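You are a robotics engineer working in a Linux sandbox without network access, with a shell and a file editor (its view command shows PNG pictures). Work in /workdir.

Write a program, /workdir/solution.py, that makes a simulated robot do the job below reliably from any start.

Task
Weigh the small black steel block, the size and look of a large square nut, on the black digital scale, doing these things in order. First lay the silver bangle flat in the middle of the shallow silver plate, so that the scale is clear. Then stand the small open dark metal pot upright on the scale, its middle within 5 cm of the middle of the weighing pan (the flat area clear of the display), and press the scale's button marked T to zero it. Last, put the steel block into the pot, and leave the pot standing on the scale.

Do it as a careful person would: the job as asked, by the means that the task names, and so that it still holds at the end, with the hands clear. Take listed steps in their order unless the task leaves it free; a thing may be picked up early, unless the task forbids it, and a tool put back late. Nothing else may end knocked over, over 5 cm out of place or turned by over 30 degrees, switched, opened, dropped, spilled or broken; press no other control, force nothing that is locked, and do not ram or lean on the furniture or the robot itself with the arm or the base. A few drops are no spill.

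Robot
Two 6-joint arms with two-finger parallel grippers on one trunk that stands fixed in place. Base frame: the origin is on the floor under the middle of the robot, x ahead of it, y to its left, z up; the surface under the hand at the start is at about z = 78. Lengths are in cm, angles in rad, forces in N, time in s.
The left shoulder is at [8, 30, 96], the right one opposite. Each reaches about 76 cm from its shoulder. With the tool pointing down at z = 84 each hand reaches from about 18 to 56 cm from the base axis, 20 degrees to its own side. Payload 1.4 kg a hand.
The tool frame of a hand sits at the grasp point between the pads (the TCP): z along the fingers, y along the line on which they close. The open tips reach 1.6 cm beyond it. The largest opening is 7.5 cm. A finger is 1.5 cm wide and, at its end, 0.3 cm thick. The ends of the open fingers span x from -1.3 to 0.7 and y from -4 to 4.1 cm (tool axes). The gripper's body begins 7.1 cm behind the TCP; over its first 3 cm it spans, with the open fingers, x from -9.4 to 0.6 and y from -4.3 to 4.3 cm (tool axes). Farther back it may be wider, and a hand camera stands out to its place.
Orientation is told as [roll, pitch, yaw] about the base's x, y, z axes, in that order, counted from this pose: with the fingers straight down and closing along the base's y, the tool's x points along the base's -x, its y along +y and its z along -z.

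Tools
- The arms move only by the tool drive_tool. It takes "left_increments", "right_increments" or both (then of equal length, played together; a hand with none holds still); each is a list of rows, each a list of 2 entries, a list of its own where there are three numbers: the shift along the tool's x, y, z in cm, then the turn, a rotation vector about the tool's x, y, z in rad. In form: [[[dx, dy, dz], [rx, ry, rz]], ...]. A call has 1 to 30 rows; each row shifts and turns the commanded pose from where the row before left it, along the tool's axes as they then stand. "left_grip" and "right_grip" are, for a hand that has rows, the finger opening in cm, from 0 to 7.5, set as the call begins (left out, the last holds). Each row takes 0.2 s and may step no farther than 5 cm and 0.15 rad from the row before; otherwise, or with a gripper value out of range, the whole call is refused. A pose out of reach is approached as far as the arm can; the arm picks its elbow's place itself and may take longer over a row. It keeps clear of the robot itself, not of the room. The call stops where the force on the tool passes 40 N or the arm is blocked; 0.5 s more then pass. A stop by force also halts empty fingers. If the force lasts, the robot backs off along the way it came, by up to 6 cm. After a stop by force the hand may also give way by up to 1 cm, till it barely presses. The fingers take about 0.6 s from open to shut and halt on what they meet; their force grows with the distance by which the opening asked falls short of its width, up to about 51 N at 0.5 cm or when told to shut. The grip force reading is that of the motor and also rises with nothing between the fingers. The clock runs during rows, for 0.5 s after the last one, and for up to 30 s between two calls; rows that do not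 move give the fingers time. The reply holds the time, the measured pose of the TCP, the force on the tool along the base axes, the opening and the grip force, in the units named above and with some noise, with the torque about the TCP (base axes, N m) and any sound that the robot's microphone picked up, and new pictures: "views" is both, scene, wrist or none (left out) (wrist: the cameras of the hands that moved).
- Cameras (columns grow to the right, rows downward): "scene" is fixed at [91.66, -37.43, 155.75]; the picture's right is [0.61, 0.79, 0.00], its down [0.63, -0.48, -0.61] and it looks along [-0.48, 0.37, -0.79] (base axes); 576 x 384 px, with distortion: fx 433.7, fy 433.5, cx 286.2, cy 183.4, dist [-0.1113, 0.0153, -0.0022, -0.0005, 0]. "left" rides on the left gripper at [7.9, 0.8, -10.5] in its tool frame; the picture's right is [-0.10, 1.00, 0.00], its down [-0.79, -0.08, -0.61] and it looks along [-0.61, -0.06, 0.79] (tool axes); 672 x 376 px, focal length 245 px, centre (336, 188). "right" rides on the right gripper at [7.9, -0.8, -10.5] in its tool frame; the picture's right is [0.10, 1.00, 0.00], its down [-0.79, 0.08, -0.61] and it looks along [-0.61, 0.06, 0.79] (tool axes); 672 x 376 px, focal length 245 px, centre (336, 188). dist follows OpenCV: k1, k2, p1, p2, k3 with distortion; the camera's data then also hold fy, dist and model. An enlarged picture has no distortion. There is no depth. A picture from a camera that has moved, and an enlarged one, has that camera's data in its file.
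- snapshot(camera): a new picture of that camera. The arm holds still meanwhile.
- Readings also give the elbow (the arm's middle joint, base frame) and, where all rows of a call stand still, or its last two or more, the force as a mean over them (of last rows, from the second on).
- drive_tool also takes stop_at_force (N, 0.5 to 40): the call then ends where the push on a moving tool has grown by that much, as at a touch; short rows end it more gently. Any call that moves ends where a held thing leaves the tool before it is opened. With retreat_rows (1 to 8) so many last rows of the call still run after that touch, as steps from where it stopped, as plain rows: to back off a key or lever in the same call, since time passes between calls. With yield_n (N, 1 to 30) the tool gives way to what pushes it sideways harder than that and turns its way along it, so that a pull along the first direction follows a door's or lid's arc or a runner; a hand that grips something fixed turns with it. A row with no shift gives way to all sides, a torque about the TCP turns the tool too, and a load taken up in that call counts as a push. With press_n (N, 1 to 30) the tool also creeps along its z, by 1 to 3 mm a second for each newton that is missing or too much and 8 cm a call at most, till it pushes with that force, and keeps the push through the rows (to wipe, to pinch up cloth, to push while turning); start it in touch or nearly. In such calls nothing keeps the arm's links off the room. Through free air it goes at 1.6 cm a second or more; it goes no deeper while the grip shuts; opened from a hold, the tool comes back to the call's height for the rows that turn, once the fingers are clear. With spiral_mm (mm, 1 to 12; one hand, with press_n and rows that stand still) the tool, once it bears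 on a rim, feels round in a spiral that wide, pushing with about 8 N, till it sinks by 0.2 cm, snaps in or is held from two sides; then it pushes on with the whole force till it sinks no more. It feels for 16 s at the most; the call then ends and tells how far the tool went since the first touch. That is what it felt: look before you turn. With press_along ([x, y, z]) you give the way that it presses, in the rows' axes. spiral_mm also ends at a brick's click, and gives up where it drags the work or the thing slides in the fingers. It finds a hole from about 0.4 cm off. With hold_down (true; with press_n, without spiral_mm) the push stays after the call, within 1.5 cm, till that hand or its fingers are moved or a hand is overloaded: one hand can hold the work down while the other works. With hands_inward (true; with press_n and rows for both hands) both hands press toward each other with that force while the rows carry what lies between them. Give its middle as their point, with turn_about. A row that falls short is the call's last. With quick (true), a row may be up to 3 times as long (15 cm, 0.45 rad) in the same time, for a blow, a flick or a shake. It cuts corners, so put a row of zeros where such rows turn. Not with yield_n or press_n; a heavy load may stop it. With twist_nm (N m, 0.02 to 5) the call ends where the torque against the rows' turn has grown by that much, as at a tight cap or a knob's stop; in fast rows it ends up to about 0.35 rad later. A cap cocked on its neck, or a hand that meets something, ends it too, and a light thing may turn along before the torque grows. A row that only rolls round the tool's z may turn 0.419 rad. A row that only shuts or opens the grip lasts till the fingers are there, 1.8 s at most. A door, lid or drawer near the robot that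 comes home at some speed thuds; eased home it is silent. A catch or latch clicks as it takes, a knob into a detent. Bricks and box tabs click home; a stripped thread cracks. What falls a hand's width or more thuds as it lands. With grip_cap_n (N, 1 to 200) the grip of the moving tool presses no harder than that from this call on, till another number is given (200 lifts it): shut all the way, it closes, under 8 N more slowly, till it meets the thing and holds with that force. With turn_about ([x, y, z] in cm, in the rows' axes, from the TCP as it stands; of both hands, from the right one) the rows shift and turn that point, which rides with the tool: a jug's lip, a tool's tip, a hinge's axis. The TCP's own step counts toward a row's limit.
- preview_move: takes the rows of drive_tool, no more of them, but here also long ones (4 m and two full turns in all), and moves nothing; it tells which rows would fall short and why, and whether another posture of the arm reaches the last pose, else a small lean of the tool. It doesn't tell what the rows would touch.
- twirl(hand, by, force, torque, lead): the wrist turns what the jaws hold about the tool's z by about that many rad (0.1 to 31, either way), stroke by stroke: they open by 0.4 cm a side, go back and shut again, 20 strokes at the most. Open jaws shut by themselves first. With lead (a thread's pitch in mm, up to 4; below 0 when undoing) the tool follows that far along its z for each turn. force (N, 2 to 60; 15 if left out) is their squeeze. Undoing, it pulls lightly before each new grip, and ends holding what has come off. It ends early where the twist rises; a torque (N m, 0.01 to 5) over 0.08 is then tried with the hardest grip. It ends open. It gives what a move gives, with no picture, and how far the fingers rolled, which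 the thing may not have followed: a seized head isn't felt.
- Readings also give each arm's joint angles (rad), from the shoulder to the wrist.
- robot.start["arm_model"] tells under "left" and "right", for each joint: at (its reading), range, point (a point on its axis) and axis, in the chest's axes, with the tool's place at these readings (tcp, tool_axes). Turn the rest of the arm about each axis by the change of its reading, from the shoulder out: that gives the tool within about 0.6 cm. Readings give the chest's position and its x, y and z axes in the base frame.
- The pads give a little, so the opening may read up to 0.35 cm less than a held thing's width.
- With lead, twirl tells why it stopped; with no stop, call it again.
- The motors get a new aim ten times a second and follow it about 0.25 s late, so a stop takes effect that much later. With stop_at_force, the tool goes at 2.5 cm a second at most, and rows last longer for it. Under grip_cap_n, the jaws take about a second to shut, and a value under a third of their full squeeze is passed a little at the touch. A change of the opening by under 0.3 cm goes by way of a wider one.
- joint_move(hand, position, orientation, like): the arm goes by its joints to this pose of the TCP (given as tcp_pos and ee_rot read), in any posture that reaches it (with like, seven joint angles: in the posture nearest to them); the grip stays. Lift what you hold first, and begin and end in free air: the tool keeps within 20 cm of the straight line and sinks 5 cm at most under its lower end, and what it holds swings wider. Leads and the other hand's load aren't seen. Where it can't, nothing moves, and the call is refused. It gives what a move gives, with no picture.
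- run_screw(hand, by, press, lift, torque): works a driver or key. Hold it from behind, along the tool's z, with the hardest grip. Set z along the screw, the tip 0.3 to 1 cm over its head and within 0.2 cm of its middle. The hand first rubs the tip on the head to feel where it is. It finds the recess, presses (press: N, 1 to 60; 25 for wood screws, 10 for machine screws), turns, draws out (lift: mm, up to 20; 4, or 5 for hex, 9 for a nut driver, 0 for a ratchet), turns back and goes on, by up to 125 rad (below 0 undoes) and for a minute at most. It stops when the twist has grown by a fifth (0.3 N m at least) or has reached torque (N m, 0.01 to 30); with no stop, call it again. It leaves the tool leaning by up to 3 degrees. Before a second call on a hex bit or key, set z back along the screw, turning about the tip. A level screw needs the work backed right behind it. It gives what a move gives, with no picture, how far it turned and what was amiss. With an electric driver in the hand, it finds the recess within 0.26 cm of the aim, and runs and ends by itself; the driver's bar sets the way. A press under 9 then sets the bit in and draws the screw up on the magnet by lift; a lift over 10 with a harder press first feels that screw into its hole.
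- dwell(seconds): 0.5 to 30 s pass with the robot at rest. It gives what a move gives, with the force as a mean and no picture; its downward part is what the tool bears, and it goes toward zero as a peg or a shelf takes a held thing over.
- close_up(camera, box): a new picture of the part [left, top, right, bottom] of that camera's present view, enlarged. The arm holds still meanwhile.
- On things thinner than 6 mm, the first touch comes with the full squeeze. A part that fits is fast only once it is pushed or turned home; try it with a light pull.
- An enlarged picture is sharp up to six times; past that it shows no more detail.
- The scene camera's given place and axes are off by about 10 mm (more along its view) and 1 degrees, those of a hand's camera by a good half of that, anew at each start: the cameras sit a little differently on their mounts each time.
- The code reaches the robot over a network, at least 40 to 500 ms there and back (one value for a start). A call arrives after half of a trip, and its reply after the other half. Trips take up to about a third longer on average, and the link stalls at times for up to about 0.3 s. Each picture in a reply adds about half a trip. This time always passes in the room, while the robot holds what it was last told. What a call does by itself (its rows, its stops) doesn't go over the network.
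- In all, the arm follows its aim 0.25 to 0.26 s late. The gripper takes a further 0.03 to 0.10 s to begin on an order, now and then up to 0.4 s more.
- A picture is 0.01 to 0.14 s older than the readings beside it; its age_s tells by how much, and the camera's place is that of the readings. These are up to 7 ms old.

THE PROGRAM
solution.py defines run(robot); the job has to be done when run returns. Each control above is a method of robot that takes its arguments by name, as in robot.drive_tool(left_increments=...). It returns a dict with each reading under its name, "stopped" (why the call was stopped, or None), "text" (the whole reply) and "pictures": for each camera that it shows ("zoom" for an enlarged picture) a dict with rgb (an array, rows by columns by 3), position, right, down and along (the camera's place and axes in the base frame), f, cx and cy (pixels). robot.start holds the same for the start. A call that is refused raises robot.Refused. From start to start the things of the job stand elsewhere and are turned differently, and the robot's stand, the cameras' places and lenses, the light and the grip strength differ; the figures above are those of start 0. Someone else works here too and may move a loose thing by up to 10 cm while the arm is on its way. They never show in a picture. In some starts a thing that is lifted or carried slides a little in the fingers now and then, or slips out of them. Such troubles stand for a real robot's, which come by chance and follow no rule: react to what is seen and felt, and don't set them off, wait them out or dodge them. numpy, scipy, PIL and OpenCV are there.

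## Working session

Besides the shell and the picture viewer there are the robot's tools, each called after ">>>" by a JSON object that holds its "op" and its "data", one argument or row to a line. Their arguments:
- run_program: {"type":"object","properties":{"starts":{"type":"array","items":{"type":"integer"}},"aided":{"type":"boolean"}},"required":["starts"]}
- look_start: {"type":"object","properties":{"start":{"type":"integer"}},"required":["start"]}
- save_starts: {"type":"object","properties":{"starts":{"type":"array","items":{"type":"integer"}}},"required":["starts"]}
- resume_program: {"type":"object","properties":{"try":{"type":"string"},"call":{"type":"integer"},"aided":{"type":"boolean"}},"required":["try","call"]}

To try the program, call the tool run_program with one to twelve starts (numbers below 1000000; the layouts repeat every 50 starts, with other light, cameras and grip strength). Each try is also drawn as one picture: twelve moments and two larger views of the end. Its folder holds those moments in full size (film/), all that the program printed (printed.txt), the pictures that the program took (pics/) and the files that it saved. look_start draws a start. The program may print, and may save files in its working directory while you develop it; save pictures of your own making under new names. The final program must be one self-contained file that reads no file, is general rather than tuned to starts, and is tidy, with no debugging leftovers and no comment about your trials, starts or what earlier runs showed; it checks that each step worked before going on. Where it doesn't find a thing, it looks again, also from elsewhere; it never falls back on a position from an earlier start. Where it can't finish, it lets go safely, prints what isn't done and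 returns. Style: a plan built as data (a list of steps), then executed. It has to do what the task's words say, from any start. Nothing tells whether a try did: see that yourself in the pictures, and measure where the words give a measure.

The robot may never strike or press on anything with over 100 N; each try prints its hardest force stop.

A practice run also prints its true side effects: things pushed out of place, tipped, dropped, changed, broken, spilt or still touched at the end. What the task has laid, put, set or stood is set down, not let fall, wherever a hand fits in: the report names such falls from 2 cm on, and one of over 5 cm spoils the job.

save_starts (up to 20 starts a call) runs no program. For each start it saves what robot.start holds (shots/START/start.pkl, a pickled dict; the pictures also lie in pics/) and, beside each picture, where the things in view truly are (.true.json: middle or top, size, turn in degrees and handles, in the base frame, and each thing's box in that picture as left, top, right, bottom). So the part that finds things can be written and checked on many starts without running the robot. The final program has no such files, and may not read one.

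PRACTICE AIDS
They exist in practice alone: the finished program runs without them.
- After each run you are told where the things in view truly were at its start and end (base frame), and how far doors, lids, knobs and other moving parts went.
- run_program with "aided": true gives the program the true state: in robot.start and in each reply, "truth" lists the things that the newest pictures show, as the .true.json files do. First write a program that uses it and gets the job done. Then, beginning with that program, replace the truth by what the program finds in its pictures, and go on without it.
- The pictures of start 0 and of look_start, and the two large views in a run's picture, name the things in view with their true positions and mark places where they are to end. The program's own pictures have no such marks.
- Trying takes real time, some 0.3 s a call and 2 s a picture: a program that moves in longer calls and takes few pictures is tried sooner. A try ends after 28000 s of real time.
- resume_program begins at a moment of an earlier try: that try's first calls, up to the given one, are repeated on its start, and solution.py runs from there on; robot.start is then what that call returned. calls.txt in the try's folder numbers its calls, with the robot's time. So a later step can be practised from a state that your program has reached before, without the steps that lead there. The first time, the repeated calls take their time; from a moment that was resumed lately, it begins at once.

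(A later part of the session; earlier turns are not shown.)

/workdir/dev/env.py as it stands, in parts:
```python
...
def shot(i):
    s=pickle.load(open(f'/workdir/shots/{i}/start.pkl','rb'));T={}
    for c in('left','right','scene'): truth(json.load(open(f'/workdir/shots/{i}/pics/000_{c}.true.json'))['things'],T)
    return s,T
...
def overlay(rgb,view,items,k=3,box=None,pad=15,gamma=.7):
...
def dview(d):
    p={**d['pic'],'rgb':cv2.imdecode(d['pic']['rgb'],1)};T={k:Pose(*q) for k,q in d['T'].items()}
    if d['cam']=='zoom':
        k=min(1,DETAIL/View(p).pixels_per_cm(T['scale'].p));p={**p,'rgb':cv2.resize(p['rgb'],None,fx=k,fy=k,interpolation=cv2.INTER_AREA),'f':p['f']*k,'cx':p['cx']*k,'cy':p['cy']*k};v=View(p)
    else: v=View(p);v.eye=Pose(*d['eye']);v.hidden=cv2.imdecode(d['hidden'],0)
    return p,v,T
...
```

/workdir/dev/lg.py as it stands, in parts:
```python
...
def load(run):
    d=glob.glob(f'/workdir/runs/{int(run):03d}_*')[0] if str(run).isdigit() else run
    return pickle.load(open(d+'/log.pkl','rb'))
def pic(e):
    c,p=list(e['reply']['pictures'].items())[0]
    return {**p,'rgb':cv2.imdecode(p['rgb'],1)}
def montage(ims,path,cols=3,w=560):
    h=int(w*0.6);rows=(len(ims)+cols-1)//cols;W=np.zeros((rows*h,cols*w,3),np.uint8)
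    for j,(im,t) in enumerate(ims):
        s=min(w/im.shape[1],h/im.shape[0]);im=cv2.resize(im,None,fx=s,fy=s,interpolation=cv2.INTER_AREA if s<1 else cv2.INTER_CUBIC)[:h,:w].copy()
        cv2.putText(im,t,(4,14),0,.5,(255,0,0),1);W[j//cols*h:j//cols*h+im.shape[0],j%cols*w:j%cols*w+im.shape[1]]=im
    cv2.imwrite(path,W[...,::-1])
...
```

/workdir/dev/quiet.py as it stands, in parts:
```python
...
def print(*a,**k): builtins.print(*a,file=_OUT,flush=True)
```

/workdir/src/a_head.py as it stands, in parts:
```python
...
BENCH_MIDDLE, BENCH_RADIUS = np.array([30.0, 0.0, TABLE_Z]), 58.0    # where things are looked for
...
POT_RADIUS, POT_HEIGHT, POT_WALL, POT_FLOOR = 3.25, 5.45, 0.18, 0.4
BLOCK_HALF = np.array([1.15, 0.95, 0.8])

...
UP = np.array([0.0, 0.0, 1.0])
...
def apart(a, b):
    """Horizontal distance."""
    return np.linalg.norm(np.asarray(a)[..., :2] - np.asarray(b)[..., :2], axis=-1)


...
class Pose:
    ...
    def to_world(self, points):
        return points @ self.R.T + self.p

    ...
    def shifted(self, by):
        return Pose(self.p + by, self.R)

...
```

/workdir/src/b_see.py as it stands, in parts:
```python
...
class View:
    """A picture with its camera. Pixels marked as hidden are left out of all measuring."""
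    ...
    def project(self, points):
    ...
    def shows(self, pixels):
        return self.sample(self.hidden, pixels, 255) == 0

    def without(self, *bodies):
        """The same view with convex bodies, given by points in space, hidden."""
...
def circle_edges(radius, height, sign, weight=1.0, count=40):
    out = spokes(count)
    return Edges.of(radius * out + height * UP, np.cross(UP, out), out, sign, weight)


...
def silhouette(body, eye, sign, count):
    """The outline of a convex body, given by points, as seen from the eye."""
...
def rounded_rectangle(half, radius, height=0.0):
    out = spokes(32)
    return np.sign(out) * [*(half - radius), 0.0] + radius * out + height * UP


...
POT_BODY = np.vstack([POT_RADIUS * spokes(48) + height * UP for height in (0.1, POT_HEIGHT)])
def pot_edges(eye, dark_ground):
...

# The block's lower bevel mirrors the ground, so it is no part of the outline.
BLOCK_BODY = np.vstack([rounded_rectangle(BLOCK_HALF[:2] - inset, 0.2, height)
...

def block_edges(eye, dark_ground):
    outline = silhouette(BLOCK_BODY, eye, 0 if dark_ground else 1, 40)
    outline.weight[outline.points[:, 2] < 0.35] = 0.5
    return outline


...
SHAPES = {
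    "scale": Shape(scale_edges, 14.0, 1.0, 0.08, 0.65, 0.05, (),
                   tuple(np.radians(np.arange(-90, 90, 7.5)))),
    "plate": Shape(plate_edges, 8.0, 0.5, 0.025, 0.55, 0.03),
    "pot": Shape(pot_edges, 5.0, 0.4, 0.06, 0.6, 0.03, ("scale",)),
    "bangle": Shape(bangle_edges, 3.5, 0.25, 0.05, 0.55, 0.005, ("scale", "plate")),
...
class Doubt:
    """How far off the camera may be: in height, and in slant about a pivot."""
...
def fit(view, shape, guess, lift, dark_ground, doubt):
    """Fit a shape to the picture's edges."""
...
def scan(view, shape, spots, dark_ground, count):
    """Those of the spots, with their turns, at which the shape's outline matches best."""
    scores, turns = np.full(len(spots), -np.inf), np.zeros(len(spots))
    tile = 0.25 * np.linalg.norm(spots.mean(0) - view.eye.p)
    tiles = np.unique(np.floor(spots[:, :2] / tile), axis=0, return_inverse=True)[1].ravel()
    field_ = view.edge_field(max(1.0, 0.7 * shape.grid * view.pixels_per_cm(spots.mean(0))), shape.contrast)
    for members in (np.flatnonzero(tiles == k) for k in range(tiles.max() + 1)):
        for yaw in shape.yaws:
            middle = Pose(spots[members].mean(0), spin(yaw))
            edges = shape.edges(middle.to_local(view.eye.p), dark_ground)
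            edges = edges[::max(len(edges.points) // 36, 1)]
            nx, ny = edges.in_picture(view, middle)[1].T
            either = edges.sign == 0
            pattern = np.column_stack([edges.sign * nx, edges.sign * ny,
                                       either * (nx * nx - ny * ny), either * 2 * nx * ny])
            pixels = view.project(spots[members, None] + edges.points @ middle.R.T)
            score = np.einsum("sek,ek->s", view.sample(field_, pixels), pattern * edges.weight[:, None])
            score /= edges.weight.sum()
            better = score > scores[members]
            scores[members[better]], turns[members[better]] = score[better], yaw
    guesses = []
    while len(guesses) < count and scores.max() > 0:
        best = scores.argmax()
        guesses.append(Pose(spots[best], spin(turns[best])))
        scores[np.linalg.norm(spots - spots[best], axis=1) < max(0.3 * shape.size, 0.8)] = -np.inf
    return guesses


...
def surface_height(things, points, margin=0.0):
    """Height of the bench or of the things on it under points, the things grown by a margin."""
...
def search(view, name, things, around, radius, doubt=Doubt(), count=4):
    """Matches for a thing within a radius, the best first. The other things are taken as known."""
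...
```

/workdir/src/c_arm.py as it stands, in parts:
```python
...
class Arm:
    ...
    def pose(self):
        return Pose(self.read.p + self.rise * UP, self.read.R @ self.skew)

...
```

View /workdir/dev/w.png

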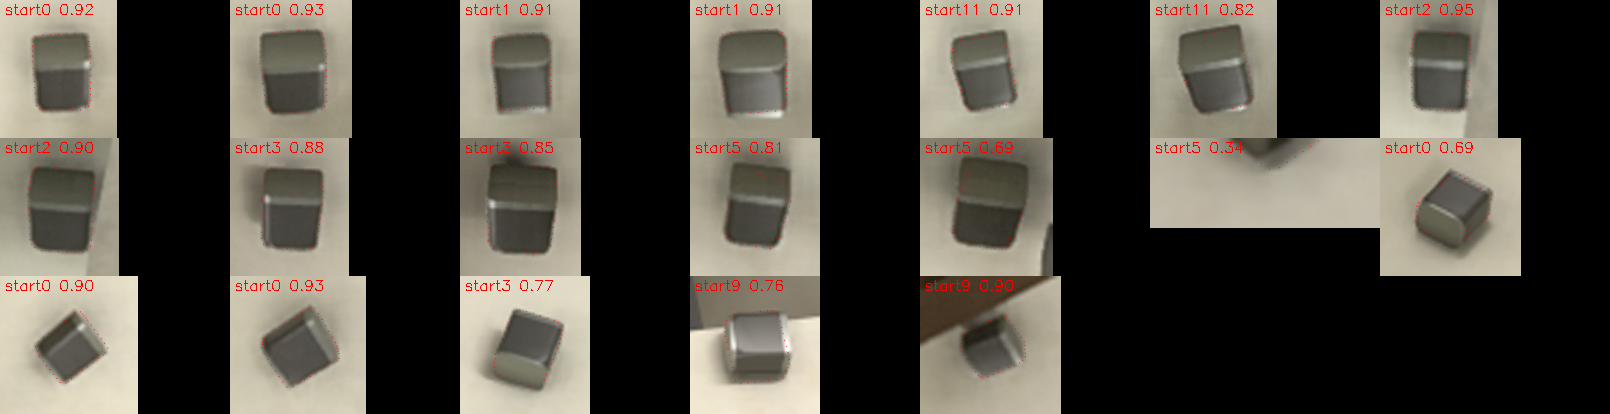

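```bash
cd /workdir && cat > dev/t.py <<'P'
from env import *
import env
from scipy.optimize import minimize
D=pickle.load(open('dev/data.pkl','rb'))
S=[];seen=Counter()
for d in D:
    if not('block' in d['tag']) or 'done' in d['tag']: continue
    p,v,T=dview(d)
    if 'block' not in T or T['block'].p[2]>78.2: continue
    key=(d['run'],d['cam']=='zoom')
    if seen[key]>=(1 if d['cam']=='zoom' else 3): continue
    db=Doubt() if d['cam']=='zoom' else Doubt(.29,.002,d['tool'])
    M=search(v,'block',{},T['block'].p,3.5,db,3)
    if not M or M[0].merit<.6: continue
    seen[key]+=1;m=M[0];S.append((v,Pose(m.pose.p,T['block'].R),db,3 if d['cam']=='zoom' else 1))
sh=SHAPES['block']
def body(x):
    L,W,H,r,low,ch=x
    ring=rounded_rectangle(np.array([W,H/2]),r)  # y,z
    pts=[np.column_stack([np.full(32,s*(L-c)),ring[:,0]*(1-k/W),ring[:,1]*(1-k/(H/2))+H/2]) for s in(-1,1) for c,k in((0,ch),(ch,0))]
    B=np.vstack(pts);B[:,2]=np.maximum(B[:,2],low);return B
def mk(x):
    B=body(x)
    def e(eye,dark):
        o=silhouette(B,eye,1,40);o.weight[o.points[:,2]<x[4]+.05]=.5;return o
    return e
def sc(x,show=False):
    if x is not None: sh.edges=mk(x)
    M=[fit(v,sh,P,0,False,db) for v,P,db,w in S]
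    if show: print(np.round([m.found for m in M],2),np.round([np.degrees(m.pose.yaw-s[1].yaw) for m,s in zip(M,S)]),np.round([m.lift for m in M],2),sep='\n')
    return -np.average([m.found for m in M],weights=[s[3] for s in S])
print([s[3] for s in S]);print(sc(None,True))
x0=np.array([1.15,.95,1.6,.35,.2,.05])
r=minimize(sc,x0,method='Nelder-Mead',options=dict(maxfev=200,initial_simplex=x0+np.vstack([np.zeros(6),.07*np.eye(6)])))
print(r.x,r.fun);sc(r.x,True)
print(sc([1.15,.95,1.6,.35,.2,0.],True))
P
python3 dev/t.py
```

```text
[1, 1, 1, 1, 1, 1, 1, 1, 1, 1, 1, 1, 1, 3, 1, 1, 1, 3, 3, 1]
[0.92 0.93 0.9  0.9  0.93 0.89 0.95 0.9  0.89 0.87 0.81 0.7  0.79 0.71 0.9  0.93 0.93 0.77 0.53 0.91]
[-3. -3. -1. -2.  7.  6.  3.  3.  3.  4. -6. -9. -9.  1. -6. -5. -6. -1.  1.  3.]
[-0.05 -0.05  0.02  0.09  0.07  0.19 -0.06 -0.1   0.12  0.08  0.05  0.05  0.03  0.   -0.03  0.   -0.    0.   -0.   -0.03]
-0.811247248933923
[1.06 0.96 1.68 0.41 0.19 0.07] -0.8473605619374115
[0.9  0.91 0.92 0.93 0.96 0.93 0.94 0.9  0.89 0.89 0.84 0.75 0.81 0.81 0.96 0.95 0.96 0.79 0.64 0.88]
[-3. -2. -1. -1.  6.  6.  3.  2.  3.  3. -4. -6. -6. -3. -5. -3. -4.  1.  6. -0.]
[-0.16 -0.2  -0.03 -0.04  0.06  0.12 -0.19 -0.3  -0.02 -0.03  0.07  0.08  0.03  0.   -0.02 -0.01 -0.02  0.    0.   -0.02]
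[0.79 0.8  0.82 0.79 0.95 0.92 0.85 0.77 0.78 0.85 0.94 0.72 0.83 0.8  0.73 0.73 0.73 0.85 0.44 0.7 ]
[-4. -3. -1. -2.  5.  5.  3.  3.  4.  3. -3. -6. -3.  2. -5. -3. -4.  1.  2.  1.]
[-0.12 -0.14  0.03  0.07 -0.    0.05 -0.12 -0.17 -0.02 -0.08  0.14  0.06  0.02  0.   -0.01  0.02  0.02  0.    0.   -0.  ]
-0.7674911458247216
```

```bash
cd /workdir && python3 - <<'P'
s=open('src/b_see.py').read()
a=s.index("# The block's lower bevel");b=s.index('def block_edges')
s=s[:a]+'''BLOCK_SECTION = rounded_rectangle(BLOCK_HALF[1:], BLOCK_ROUNDING)[:, :2] + [0.0, BLOCK_HALF[2]]
BLOCK_BODY = np.vstack([np.insert(BLOCK_SECTION, 0, end * BLOCK_HALF[0], axis=1) for end in (-1, 1)])


'''+s[b:]
s=s.replace('''    outline = silhouette(BLOCK_BODY, eye, 0 if dark_ground else 1, 40)
    outline.weight[outline.points[:, 2] < 0.35] = 0.5
''','''    """The block's outline, less its foot, which mirrors the ground."""
    outline = silhouette(np.maximum(BLOCK_BODY, [-np.inf, -np.inf, 0.2]), eye, 0 if dark_ground else 1, 40)
    outline.weight[outline.points[:, 2] < 0.25] = 0.5
''')
open('src/b_see.py','w').write(s)
s=open('src/a_head.py').read()
s=s.replace("BLOCK_HALF = np.array([1.15, 0.95, 0.8])","BLOCK_HALF, BLOCK_ROUNDING = np.array([1.04, 0.94, 0.82]), 0.4")
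open('src/a_head.py','w').write(s)
P
cat > dev/t_all.py <<'P'
from env import *
# merit of the true match against the best false one, over dev/data.pkl
D=pickle.load(open('dev/data.pkl','rb'));names=sys.argv[1].split(',');R={}
cnt=Counter()
for d in D:
    if any(k in d['tag'] for k in('held','down','slip')): continue
    key=(d['run'],d['tag'],d['cam']);cnt[key]+=1
    if cnt[key]>2: continue
    p,v,T=dview(d);hand=d['cam']!='zoom'
    for n in names:
        if n not in T or ('over' in d['tag'] and d['tag'].startswith(n)): continue
        if 'over' in d['tag'] and d['tag'].startswith(('pot','block')): 
            k=d['tag'].split('_')[0];v=v.without(T[k].to_world(POT_BODY if k=='pot' else 1.3*BLOCK_BODY))
        if n=='block' and T[n].p[2]>78.2: continue
        if abs(T[n].p[2]-surface_height({k:T[k] for k in SHAPES[n].supports if k in T},T[n].p))>.4: continue
        if hand and apart(T[n].p,d['tool'])>14: continue
        if not v.shows(v.project(T[n].p[None])).all() and n!='scale': continue
        things={k:q for k,q in T.items() if k!=n and not('over' in d['tag'] and d['tag'].startswith(k))}
        db=Doubt(.8 if n!='block' else .3,SHAPES[n].slant,d['tool']) if hand else Doubt()
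        if not hand:
            s=search(v,'scale',{},T['scale'].p,5,count=1)
            if not s or s[0].merit<.5: continue
            v=copy(v);v.eye=v.eye.shifted(T['scale'].p-s[0].pose.p)
        M=search(v,n,things,T[n].p,13,db,2)
        tr=max([m.merit for m in M if apart(m.pose.p,T[n].p)<3]+[0]);fa=max([m.merit for m in M if apart(m.pose.p,T[n].p)>=3]+[0])
        R.setdefault((n,hand,round(T[n].p[2]-78)),[]).append((tr,fa,d['run'],d['i'],d['tag']))
for k,L in sorted(R.items()):
    print(k,len(L),'true',np.sort([l[0] for l in L]).round(2)[:12],'med %.2f'%np.median([l[0] for l in L]),'false',np.sort([l[1] for l in L])[::-1].round(2)[:6])
    print('    worst',[l[2:] for l in sorted(L)[:3]],'false',[l[2:] for l in sorted(L,key=lambda l:-l[1])[:2]])
P
(time python3 dev/t_all.py pot,block > /tmp/a.txt) 2>&1 | grep real & (time python3 dev/t_all.py bangle,plate > /tmp/b.txt) 2>&1 | grep real; wait; cat /tmp/a.txt /tmp/b.txt; python3 - <<'P'
import sys;sys.path.insert(0,'/workdir/dev')
from lg import *
L=load('/workdir/runs/006_start0')
for e in L[:12]:
    if e['call']=='close_up': print(e['args'],pic(e)['rgb'].shape,pic(e)['f'])
P
```

```text
real	1m9.761s
real	1m32.534s
('block', False, 0) 8 true [0.7  0.71 0.75 0.78 0.82 0.95 0.95 0.95] med 0.80 false [0.5  0.49 0.47 0.43 0.42 0.41]
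    worst [('006_start9', 29, 'seen_plate'), ('006_start9', 12, 'seen_scale'), ('006_start9', 4, 'seen_scale')] false [('006_start3', 4, 'seen_scale'), ('005_start2', 98, 'button_donez')]
('block', True, 0) 20 true [0.72 0.79 0.87 0.88 0.88 0.89 0.89 0.89 0.9  0.91 0.91 0.93] med 0.91 false [0.73 0.68 0.66 0.64 0.6  0.58]
    worst [('005_start5', 80, 'block_low'), ('005_start5', 78, 'block_high'), ('005_start1', 85, 'block_low')] false [('006_start9', 16, 'seen_scale'), ('005_start3', 87, 'block_high')]
('pot', False, 0) 4 true [0.71 0.72 0.79 0.79] med 0.75 false [0.35 0.33 0.24 0.24]
    worst [('006_start9', 4, 'seen_scale'), ('006_start9', 12, 'seen_scale'), ('006_start3', 4, 'seen_scale')] false [('006_start3', 5, 'seen_scale'), ('006_start3', 4, 'seen_scale')]
('pot', False, 2) 14 true [0. 0. 0. 0. 0. 0. 0. 0. 0. 0. 0. 0.] med 0.00 false [0.96 0.5  0.39 0.38 0.36 0.36]
    worst [('005_start9', 76, 'pot_donez'), ('004_start0', 99, 'button_donez'), ('005_start9', 127, 'block_donez')] false [('005_start11', 82, 'button_donez'), ('005_start11', 110, 'block_donez')]
('pot', True, 0) 14 true [0.77 0.78 0.79 0.8  0.8  0.84 0.85 0.86 0.86 0.87 0.88 0.89] med 0.85 false [0.45 0.45 0.37 0.35 0.3  0.3 ]
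    worst [('005_start2', 60, 'pot_low'), ('005_start3', 41, 'pot_low'), ('005_start3', 36, 'pot_high')] false [('005_start11', 40, 'pot_low'), ('005_start11', 38, 'pot_high')]
('pot', True, 2) 26 true [0.58 0.59 0.59 0.71 0.75 0.75 0.77 0.78 0.8  0.8  0.82 0.82] med 0.83 false [0.53 0.45 0.43 0.43 0.42 0.41]
    worst [('005_start2', 109, 'block_over'), ('005_start11', 93, 'block_over'), ('005_start11', 95, 'block_over2')] false [('005_start11', 65, 'pot_left'), ('005_start5', 110, 'block_left')]
('bangle', False, 2) 9 true [0.   0.67 0.69 0.69 0.73 0.75 0.89 0.89 0.9 ] med 0.73 false [0.33 0.26 0.25 0.23 0.22 0.22]
    worst [('005_start1', 78, 'button_donez'), ('006_start9', 12, 'seen_scale'), ('006_start9', 4, 'seen_scale')] false [('005_start1', 78, 'button_donez'), ('006_start3', 5, 'seen_scale')]
('bangle', True, 0) 5 true [0.55 0.57 0.59 0.62 0.62] med 0.59 false [0.28 0.23 0.18 0.14 0.11]
    worst [('005_start3', 31, 'bangle_left'), ('005_start5', 33, 'bangle_left'), ('004_start0', 39, 'bangle_left')] false [('005_start3', 31, 'bangle_left'), ('005_start11', 33, 'bangle_left')]
('bangle', True, 2) 28 true [0.   0.   0.   0.36 0.56 0.65 0.66 0.69 0.7  0.7  0.71 0.72] med 0.82 false [0.47 0.45 0.45 0.44 0.44 0.43]
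    worst [('005_start1', 103, 'block_left'), ('005_start1', 95, 'block_over2'), ('005_start1', 93, 'block_over')] false [('005_start3', 7, 'bangle_high'), ('005_start3', 10, 'bangle_low')]
('plate', True, 0) 15 true [0.67 0.74 0.78 0.79 0.81 0.82 0.83 0.83 0.84 0.84 0.88 0.88] med 0.83 false [0.62 0.51 0.5  0.5  0.5  0.49]
    worst [('005_start3', 20, 'bangle_over'), ('006_start0', 171, 'seen_plate'), ('005_start11', 23, 'bangle_over')] false [('005_start3', 31, 'bangle_left'), ('005_start3', 20, 'bangle_over')]
{'camera': 'scene', 'box': [139, 117, 384, 280]} (384, 576, 3) 1002.6
{'camera': 'scene', 'box': [123, 116, 368, 279]} (384, 576, 3) 1000.6
{'camera': 'scene', 'box': [321, 137, 483, 245]} (384, 576, 3) 1491.8
{'camera': 'scene', 'box': [173, 147, 338, 257]} (384, 576, 3) 1496.8
{'camera': 'scene', 'box': [190, 139, 352, 247]} (384, 576, 3) 1529.8
{'camera': 'scene', 'box': [130, 255, 275, 352]} (384, 576, 3) 1618.7
```

```bash
cd /workdir && cat > dev/t.py <<'P'
from env import *
D=pickle.load(open('dev/data.pkl','rb'));ims=[]
for d in D:
    if d['tag'] in('pot_donez',) or (d['run'],d['i']) in(('005_start2',109),('005_start11',93),('005_start11',95),('006_start9',16),('005_start3',87)):
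        p,v,T=dview(d);n='pot' if d['i'] not in(16,87) else 'block'
        things={k:q for k,q in T.items() if k!=n}
        db=Doubt() if d['cam']=='zoom' else Doubt(.8,.03,d['tool'])
        M=search(v,n,things,T[n].p,13,db,2)
        if n=='block': M=[m for m in M if apart(m.pose.p,T[n].p)>3]
        print(d['run'],d['i'],p['rgb'].shape,T[n].p,[('%.2f'%m.merit,m.pose.p-T[n].p) for m in M[:2]])
        ims.append((overlay(p['rgb'],v,[(n,M[0].apparent,M[0].pose.p[2]>79)],pad=40),d['run'][4:]+' %.2f'%M[0].merit))
montage(ims,'dev/w.png',4,400)
P
python3 dev/t.py
```

```text
004_start0 77 (298, 448, 3) [49.   -6.4  79.75] [('0.45', array([ 2.95, -4.76,  0.05])), ('0.34', array([ 0.64, -3.27,  0.05]))]
005_start1 57 (299, 448, 3) [58.7   0.   80.45] [('0.89', array([-1.2 , -1.64, -0.65])), ('0.30', array([ 1.91, -8.11, -2.45]))]
005_start11 68 (298, 446, 3) [54.6   2.2  79.75] [('0.32', array([-6.2 ,  5.88,  0.05])), ('0.25', array([ 8.37,  7.39, -1.75]))]
005_start11 93 (376, 672, 3) [54.6   2.2  79.75] [('0.70', array([ 0.14, -0.84,  0.05])), ('0.70', array([ 0.16, -0.85,  0.05]))]
005_start11 95 (376, 672, 3) [54.6   2.2  79.75] [('0.62', array([ 0.01, -1.04,  0.05])), ('0.62', array([ 0.02, -1.05,  0.05]))]
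005_start2 82 (297, 445, 3) [36.8  -0.7  79.75] [('0.54', array([ 2.8 , -2.96,  0.05])), ('0.39', array([ 4.25, -4.14,  0.05]))]
005_start2 109 (376, 672, 3) [36.8  -0.7  79.75] [('0.64', array([ 0.37, -1.05,  0.05])), ('0.63', array([ 0.37, -1.04,  0.05]))]
005_start3 67 (296, 445, 3) [ 48.8  -20.    79.75] [('0.37', array([-6.49,  7.52,  0.05])), ('0.34', array([9.24, 7.66, 0.05]))]
005_start3 87 (376, 672, 3) [ 27.7 -10.1  78. ] [('0.69', array([ 8.83, -7.15,  1.8 ])), ('0.54', array([13.45, -4.2 ,  1.8 ]))]
005_start5 61 (297, 445, 3) [31.5   0.   79.75] [('0.84', array([-1.22, -0.19,  0.05])), ('0.37', array([ 3.18, -5.79,  0.05]))]
005_start9 76 (304, 456, 3) [55.4  -9.8  79.75] [('0.30', array([ 6.27, -4.2 ,  0.05])), ('0.27', array([ 0.97, -4.49,  0.05]))]
006_start9 16 (376, 672, 3) [44.2  9.4 78. ] [('0.78', array([-2.53, -9.32,  0.  ])), ('0.78', array([-2.53, -9.32,  0.  ]))]
```

View /workdir/dev/w.png

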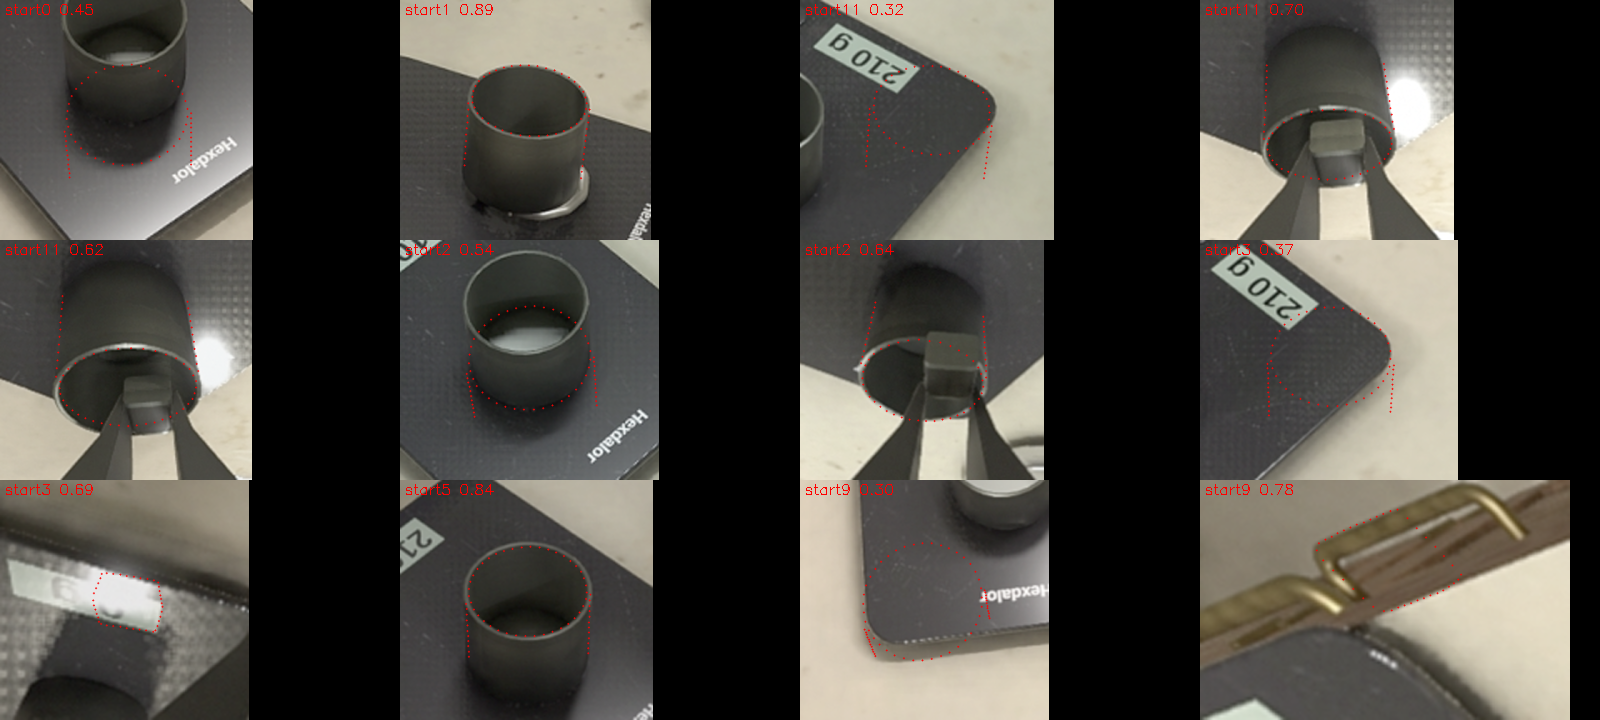

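```bash
cd /workdir && python3 - <<'P'
s=open('src/b_see.py').read()
s=s.replace('''            either = edges.sign == 0
            pattern = np.column_stack([edges.sign * nx, edges.sign * ny,
                                       either * (nx * nx - ny * ny), either * 2 * nx * ny])
''','''            signed, either = 0.6 * edges.sign, 1 - 0.6 * np.abs(edges.sign)
            pattern = np.column_stack([signed * nx, signed * ny, either * (nx * nx - ny * ny), either * 2 * nx * ny])
''')
open('src/b_see.py','w').write(s)
P
cat > dev/t_scene.py <<'P'
from env import *
names=sys.argv[1].split(',');ims=[];R={}
for i in range(20):
    s,T=shot(i);p=s['pictures']['scene'];v=View(p);things={}
    for n in SHAPES:
        if n not in names and n!='scale': continue
        t=time.time();M=search(v,n,things,BENCH_MIDDLE,BENCH_RADIUS,count=8)
        if n not in T: print(i,n,'no truth');continue
        tr=[m for m in M if apart(m.pose.p,T[n].p)<4.5];fa=[m for m in M if apart(m.pose.p,T[n].p)>=4.5]
        R.setdefault(n,[]).append((tr[0].merit if tr else 0,fa[0].merit if fa else 0,time.time()-t))
        if tr: things[n]=tr[0].pose
        if not tr or (fa and fa[0].merit>tr[0].merit-.05): ims.append((overlay(p['rgb'],v,[(n,fa[0].pose,fa[0].pose.p[2]>79)],pad=25),f'{i}{n} false'));ims.append((overlay(p['rgb'],v,[(n,tr[0].pose if tr else T[n],False)],pad=25),f'{i}{n} true'))
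for n in R: print(n,np.array(R[n]).T,sep='\n')
if ims: montage(ims,'dev/w.png',6,270)
P
(python3 dev/t_all.py pot,block > /tmp/a.txt) & (python3 dev/t_scene.py plate,pot,bangle,block > /tmp/b.txt) ; wait; cat /tmp/a.txt /tmp/b.txt
```

```text
('block', False, 0) 11 true [0.   0.71 0.72 0.74 0.79 0.82 0.9  0.92 0.95 0.95 0.95] med 0.82 false [0.5  0.49 0.49 0.47 0.43 0.42]
    worst [('005_start5', 61, 'pot_donez'), ('006_start9', 12, 'seen_scale'), ('006_start9', 29, 'seen_plate')] false [('006_start3', 4, 'seen_scale'), ('005_start2', 98, 'button_donez')]
('block', True, 0) 20 true [0.72 0.79 0.88 0.88 0.89 0.89 0.89 0.89 0.9  0.91 0.91 0.93] med 0.91 false [0.77 0.68 0.66 0.64 0.6  0.58]
    worst [('005_start5', 80, 'block_low'), ('005_start5', 78, 'block_high'), ('005_start3', 90, 'block_low')] false [('006_start9', 16, 'seen_scale'), ('005_start3', 87, 'block_high')]
('pot', False, 0) 4 true [0.71 0.72 0.79 0.79] med 0.75 false [0.25 0.24 0.   0.  ]
    worst [('006_start9', 4, 'seen_scale'), ('006_start9', 12, 'seen_scale'), ('006_start3', 4, 'seen_scale')] false [('006_start9', 4, 'seen_scale'), ('006_start9', 12, 'seen_scale')]
('pot', False, 2) 17 true [0.   0.   0.   0.   0.   0.42 0.45 0.52 0.74 0.74 0.75 0.78] med 0.74 false [0.96 0.94 0.84 0.76 0.53 0.49]
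    worst [('005_start2', 82, 'pot_donez'), ('005_start5', 76, 'button_donez'), ('005_start5', 61, 'pot_donez')] false [('005_start11', 82, 'button_donez'), ('005_start3', 85, 'button_donez')]
('pot', True, 0) 14 true [0.77 0.78 0.79 0.8  0.8  0.84 0.85 0.86 0.86 0.87 0.88 0.89] med 0.85 false [0.45 0.4  0.3  0.3  0.28 0.26]
    worst [('005_start2', 60, 'pot_low'), ('005_start3', 41, 'pot_low'), ('005_start3', 36, 'pot_high')] false [('005_start11', 38, 'pot_high'), ('005_start11', 40, 'pot_low')]
('pot', True, 2) 26 true [0.58 0.59 0.59 0.75 0.75 0.78 0.78 0.8  0.81 0.82 0.82 0.82] med 0.83 false [0.53 0.44 0.43 0.42 0.41 0.41]
    worst [('005_start2', 109, 'block_over'), ('005_start11', 93, 'block_over'), ('005_start11', 95, 'block_over2')] false [('005_start11', 65, 'pot_left'), ('005_start2', 109, 'block_over')]
scale
[[0.96 0.87 0.92 0.94 0.9  0.89 0.95 0.95 0.93 0.65 0.83 0.89 0.92 0.82 0.96 0.96 0.88 0.97 0.9  0.94]
 [0.58 0.56 0.4  0.46 0.4  0.44 0.37 0.48 0.4  0.41 0.48 0.3  0.39 0.47 0.47 0.42 0.41 0.43 0.43 0.5 ]
 [3.59 2.44 3.12 2.61 1.99 3.1  2.27 1.69 2.86 1.88 1.75 1.97 2.19 1.6  1.61 2.95 2.56 2.75 2.56 3.16]]
plate
[[0.98 0.83 0.86 0.95 0.94 0.95 0.99 0.96 0.89 0.92 0.7  0.82 0.85 0.97 0.99 0.99 0.85 0.94 0.97 0.98]
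 [0.46 0.6  0.56 0.46 0.54 0.48 0.57 0.53 0.53 0.48 0.57 0.53 0.42 0.43 0.47 0.51 0.56 0.5  0.55 0.41]
 [0.8  0.65 0.8  0.7  0.64 0.51 0.63 0.5  0.64 0.38 0.36 0.38 0.51 0.47 0.52 0.73 0.39 0.59 0.76 0.78]]
pot
[[0.77 0.87 0.77 0.86 0.78 0.73 0.89 0.83 0.96 0.72 0.7  0.82 0.8  0.98 0.84 0.79 0.9  0.85 0.95 0.94]
 [0.61 0.62 0.62 0.51 0.49 0.58 0.54 0.5  0.62 0.54 0.59 0.54 0.5  0.6  0.58 0.56 0.56 0.62 0.46 0.53]
 [1.41 0.98 0.86 1.28 1.35 0.92 1.11 0.87 1.12 0.75 0.67 0.63 0.88 0.82 0.96 1.28 0.79 1.17 1.09 1.37]]
bangle
[[0.99 0.94 0.98 0.98 0.97 0.99 0.99 0.97 0.99 0.96 0.97 0.97 0.95 0.99 0.99 0.99 0.95 0.99 0.96 0.98]
 [0.38 0.41 0.45 0.36 0.36 0.51 0.41 0.37 0.41 0.31 0.39 0.38 0.43 0.44 0.42 0.38 0.37 0.38 0.52 0.37]
 [1.36 1.31 1.62 1.37 1.86 1.54 1.15 0.75 1.4  1.05 0.9  1.06 1.11 1.03 1.18 1.45 1.62 0.88 1.14 1.29]]
block
[[0.98 0.98 0.98 0.97 0.97 0.97 0.97 0.95 0.98 0.77 0.89 0.86 0.97 0.98 0.96 0.97 0.86 0.98 0.97 0.97]
 [0.56 0.8  0.68 0.87 0.66 0.64 0.64 0.65 0.68 0.48 0.79 0.59 0.61 0.72 0.67 0.57 0.59 0.67 0.7  0.66]
 [5.   4.96 5.87 3.89 5.59 6.25 4.71 4.09 5.05 5.09 2.87 5.3  4.7  4.11 4.3  5.35 5.91 3.42 2.97 3.1 ]]
```

```bash
cd /workdir && sed -i "s/d\['tag'\] in('pot_donez',) or .*:/d['tag'] in('pot_donez','block_donez'):/; s/n='pot' if d\['i'\] not in(16,87) else 'block'/n='pot'/" dev/t.py && python3 dev/t.py
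```

```text
004_start0 77 (298, 448, 3) [49.   -6.4  79.75] [('0.74', array([-2.38, -1.09,  0.05])), ('0.45', array([ 2.95, -4.76,  0.05]))]
004_start0 135 (301, 451, 3) [48.7  -6.3  79.75] [('0.78', array([-2.32, -1.07,  0.05])), ('0.35', array([ 2.88, -4.72,  0.05]))]
005_start1 57 (299, 448, 3) [58.7   0.   80.45] [('0.89', array([-1.2 , -1.64, -0.65])), ('0.30', array([ 1.91, -8.11, -2.45]))]
005_start1 106 (298, 447, 3) [58.4   0.8  80.45] [('0.89', array([-1.17, -1.68, -0.65])), ('0.52', array([ 0.9 , -7.54, -0.65]))]
005_start11 68 (298, 446, 3) [54.6   2.2  79.75] [('0.96', array([ 0.17, -0.43,  0.05])), ('0.38', array([3.25, 2.49, 0.05]))]
005_start11 110 (302, 453, 3) [54.3   2.7  79.75] [('0.96', array([ 0.21, -0.45,  0.05])), ('0.49', array([3.29, 2.41, 0.05]))]
005_start2 82 (297, 445, 3) [36.8  -0.7  79.75] [('0.54', array([ 2.8 , -2.96,  0.05])), ('0.39', array([ 4.25, -4.14,  0.05]))]
005_start2 126 (299, 449, 3) [36.2   0.   79.75] [('0.86', array([-0.25, -1.68,  0.05])), ('0.39', array([ 4.32, -3.79,  0.05]))]
005_start3 67 (296, 445, 3) [ 48.8  -20.    79.75] [('0.94', array([ 0.41, -0.77,  0.05])), ('0.34', array([9.24, 7.66, 0.05]))]
005_start3 117 (299, 449, 3) [ 48.4  -19.9   79.75] [('0.93', array([ 0.4 , -0.79,  0.05])), ('0.27', array([9.66, 7.66, 0.05]))]
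005_start5 61 (297, 445, 3) [31.5   0.   79.75] [('0.84', array([-1.22, -0.19,  0.05])), ('0.37', array([ 3.18, -5.79,  0.05]))]
005_start5 113 (305, 457, 3) [35.7   1.7  79.75] [('0.69', array([-1.03, -0.13,  0.05])), ('0.48', array([ 2.95, -6.09,  0.05]))]
005_start9 76 (304, 456, 3) [55.4  -9.8  79.75] [('0.46', array([0.12, 0.79, 0.05])), ('0.30', array([ 6.27, -4.2 ,  0.05]))]
005_start9 127 (308, 462, 3) [ 55.5  -10.    79.75] [('0.41', array([1.45, 0.34, 0.05])), ('0.40', array([0.08, 0.78, 0.05]))]
```

View /workdir/dev/w.png

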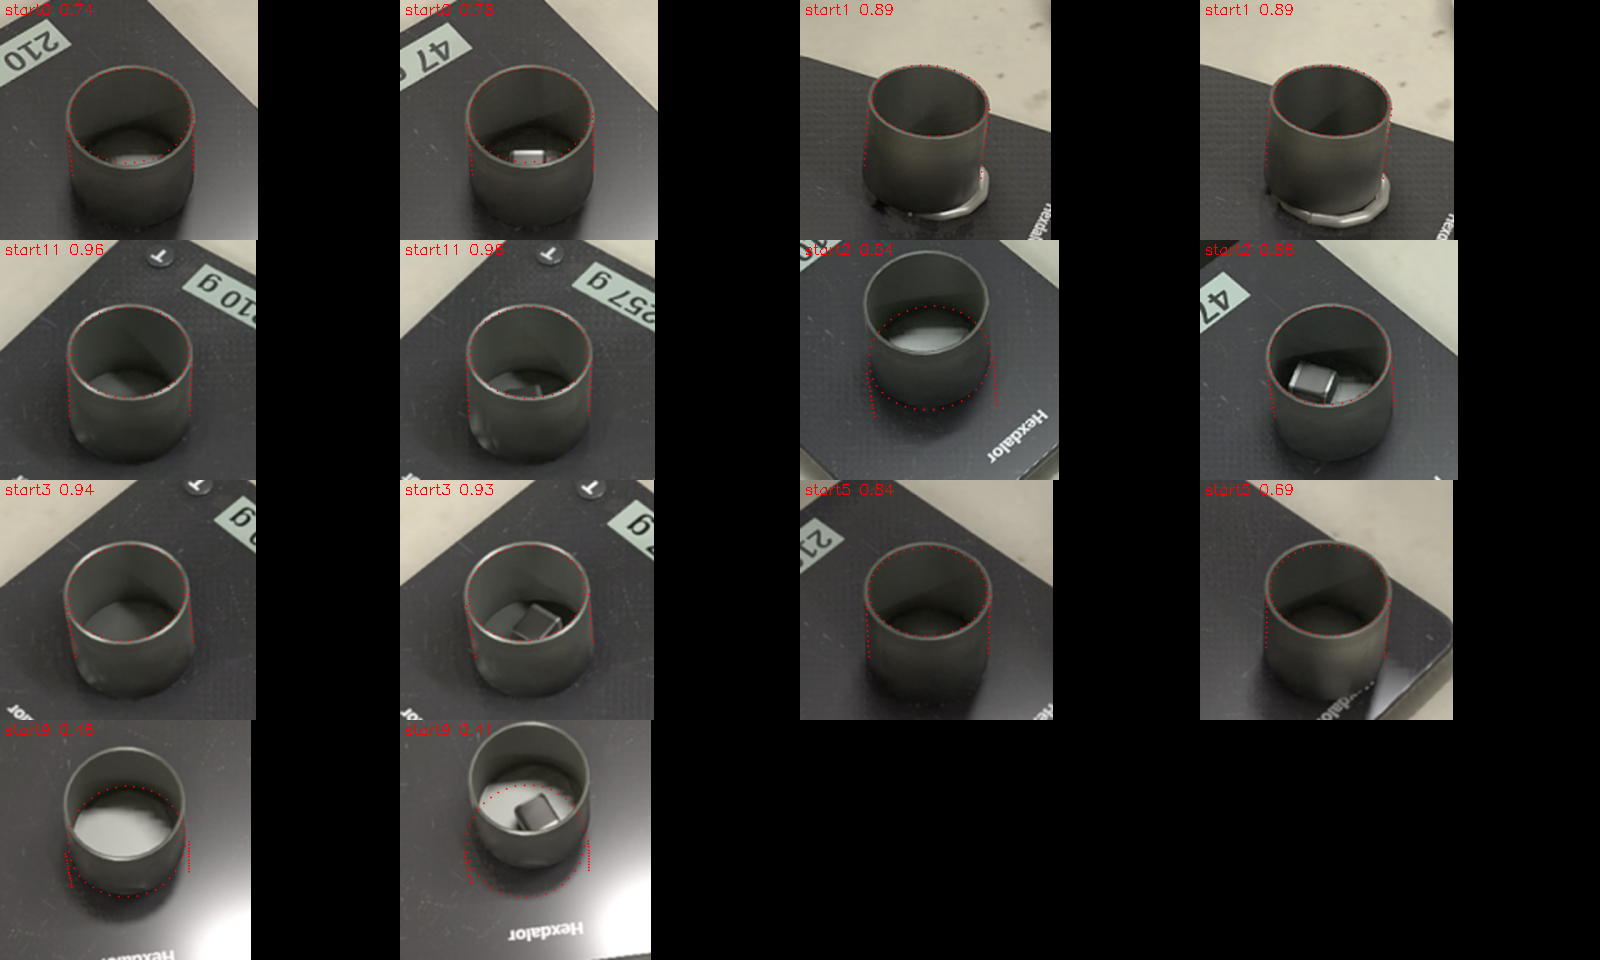

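```bash
cd /workdir && cat > dev/t.py <<'P'
from env import *
D=pickle.load(open('dev/data.pkl','rb'));S=[]
cnt=Counter()
for d in D:
    if d['tag'] in('pot_donez','block_donez','button_donez','block_over','block_over2','pot_left','button_high') or (d['tag']=='seen_pot'):
        key=(d['run'],d['tag'],d['cam']);cnt[key]+=1
        if cnt[key]>2: continue
        p,v,T=dview(d)
        if 'pot' not in T or not 79.6<T['pot'].p[2]<79.9 or not v.shows(v.project(T['pot'].p[None]+5*UP)).all(): continue
        if 'over' in d['tag']: v=v.without(T['block'].to_world(1.3*BLOCK_BODY))
        S.append((d,v,T))
sh=SHAPES['pot']
def test(count=2):
    R=[]
    for d,v,T in S:
        db=Doubt() if d['cam']=='zoom' else Doubt(.2,.03,d['tool'])
        M=search(v,'pot',{'scale':T['scale']},T['pot'].p,13,db,count)
        ex=np.array({'004':[-2.35,-1.1],'006':[-2.35,-1.1]}.get(d['run'][:3] if d['run'].endswith('start0') else '',{'005_start9':[-1.9,.9],'005_start2':[-.25,-1.7]}.get(d['run'],[0,0]))) if d['cam']=='zoom' else np.zeros(2)
        R.append((max([m.merit for m in M if apart(m.pose.p-T['pot'].p,ex)<1.8]+[0]),max([m.merit for m in M if apart(m.pose.p-T['pot'].p,ex)>=1.8]+[0])))
    R=np.array(R);print('true',np.sort(R[:,0])[:14],'med %.2f'%np.median(R[:,0]),'false',np.sort(R[:,1])[::-1][:5],[(S[k][0]['run'][4:],S[k][0]['i']) for k in np.argsort(R[:,0])[:4]])
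print(len(S))
def mk(wo,ww,r=3.3):
    def e(eye,dark):
        if not dark: return pot_edges(eye,dark)
        wall=silhouette(POT_BODY,eye,0,70);wall.weight[:]=ww
        return circle_edges(POT_RADIUS-POT_WALL,POT_HEIGHT,1)+circle_edges(r,POT_HEIGHT,-1,wo,37)+wall[np.abs(wall.points[:,2]-POT_HEIGHT/2)<2.5]
    return e
test();test(5)
sh.contrast=.04;test();test(5)
sh.contrast=.06;sh.edges=mk(.6,.3);test();test(5)
sh.contrast=.04;test(5)
sh.grid=.25;test(3)
P
time python3 dev/t.py
```

```text
35
true [0.   0.   0.   0.   0.   0.   0.46 0.55 0.55 0.62 0.69 0.72 0.74 0.74] med 0.79 false [0.78 0.68 0.54 0.52 0.49] [('start2', 82), ('start11', 93), ('start5', 63), ('start9', 76)]
true [0.   0.   0.   0.   0.   0.46 0.55 0.55 0.62 0.69 0.72 0.74 0.74 0.75] med 0.79 false [0.78 0.68 0.54 0.52 0.49] [('start11', 93), ('start5', 63), ('start9', 93), ('start9', 76)]
true [0.   0.   0.   0.   0.   0.   0.48 0.5  0.58 0.58 0.62 0.69 0.75 0.76] med 0.80 false [0.8  0.69 0.58 0.55 0.55] [('start2', 82), ('start11', 93), ('start5', 63), ('start9', 76)]
true [0.   0.   0.   0.   0.   0.48 0.58 0.58 0.62 0.69 0.74 0.75 0.76 0.77] med 0.80 false [0.8  0.69 0.58 0.55 0.55] [('start11', 93), ('start5', 63), ('start9', 93), ('start9', 76)]
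true [0.   0.   0.   0.46 0.51 0.56 0.67 0.67 0.69 0.7  0.7  0.7  0.71 0.72] med 0.78 false [0.79 0.68 0.54 0.36 0.36] [('start11', 93), ('start5', 63), ('start9', 127), ('start5', 92)]
true [0.   0.   0.46 0.51 0.56 0.67 0.67 0.69 0.7  0.7  0.7  0.71 0.72 0.75] med 0.78 false [0.79 0.68 0.54 0.37 0.36] [('start11', 93), ('start5', 63), ('start5', 92), ('start2', 109)]
true [0.   0.48 0.53 0.55 0.58 0.68 0.68 0.7  0.7  0.71 0.72 0.72 0.74 0.76] med 0.79 false [0.81 0.69 0.42 0.4  0.39] [('start5', 63), ('start5', 92), ('start2', 109), ('start11', 93)]
true [0.   0.48 0.53 0.59 0.59 0.67 0.69 0.7  0.71 0.71 0.72 0.72 0.74 0.76] med 0.79 false [0.81 0.42 0.41 0.39 0.39] [('start5', 63), ('start5', 92), ('start2', 109), ('start11', 95)]
real	1m25.744s
user	1m19.336s
sys	0m6.667s
```

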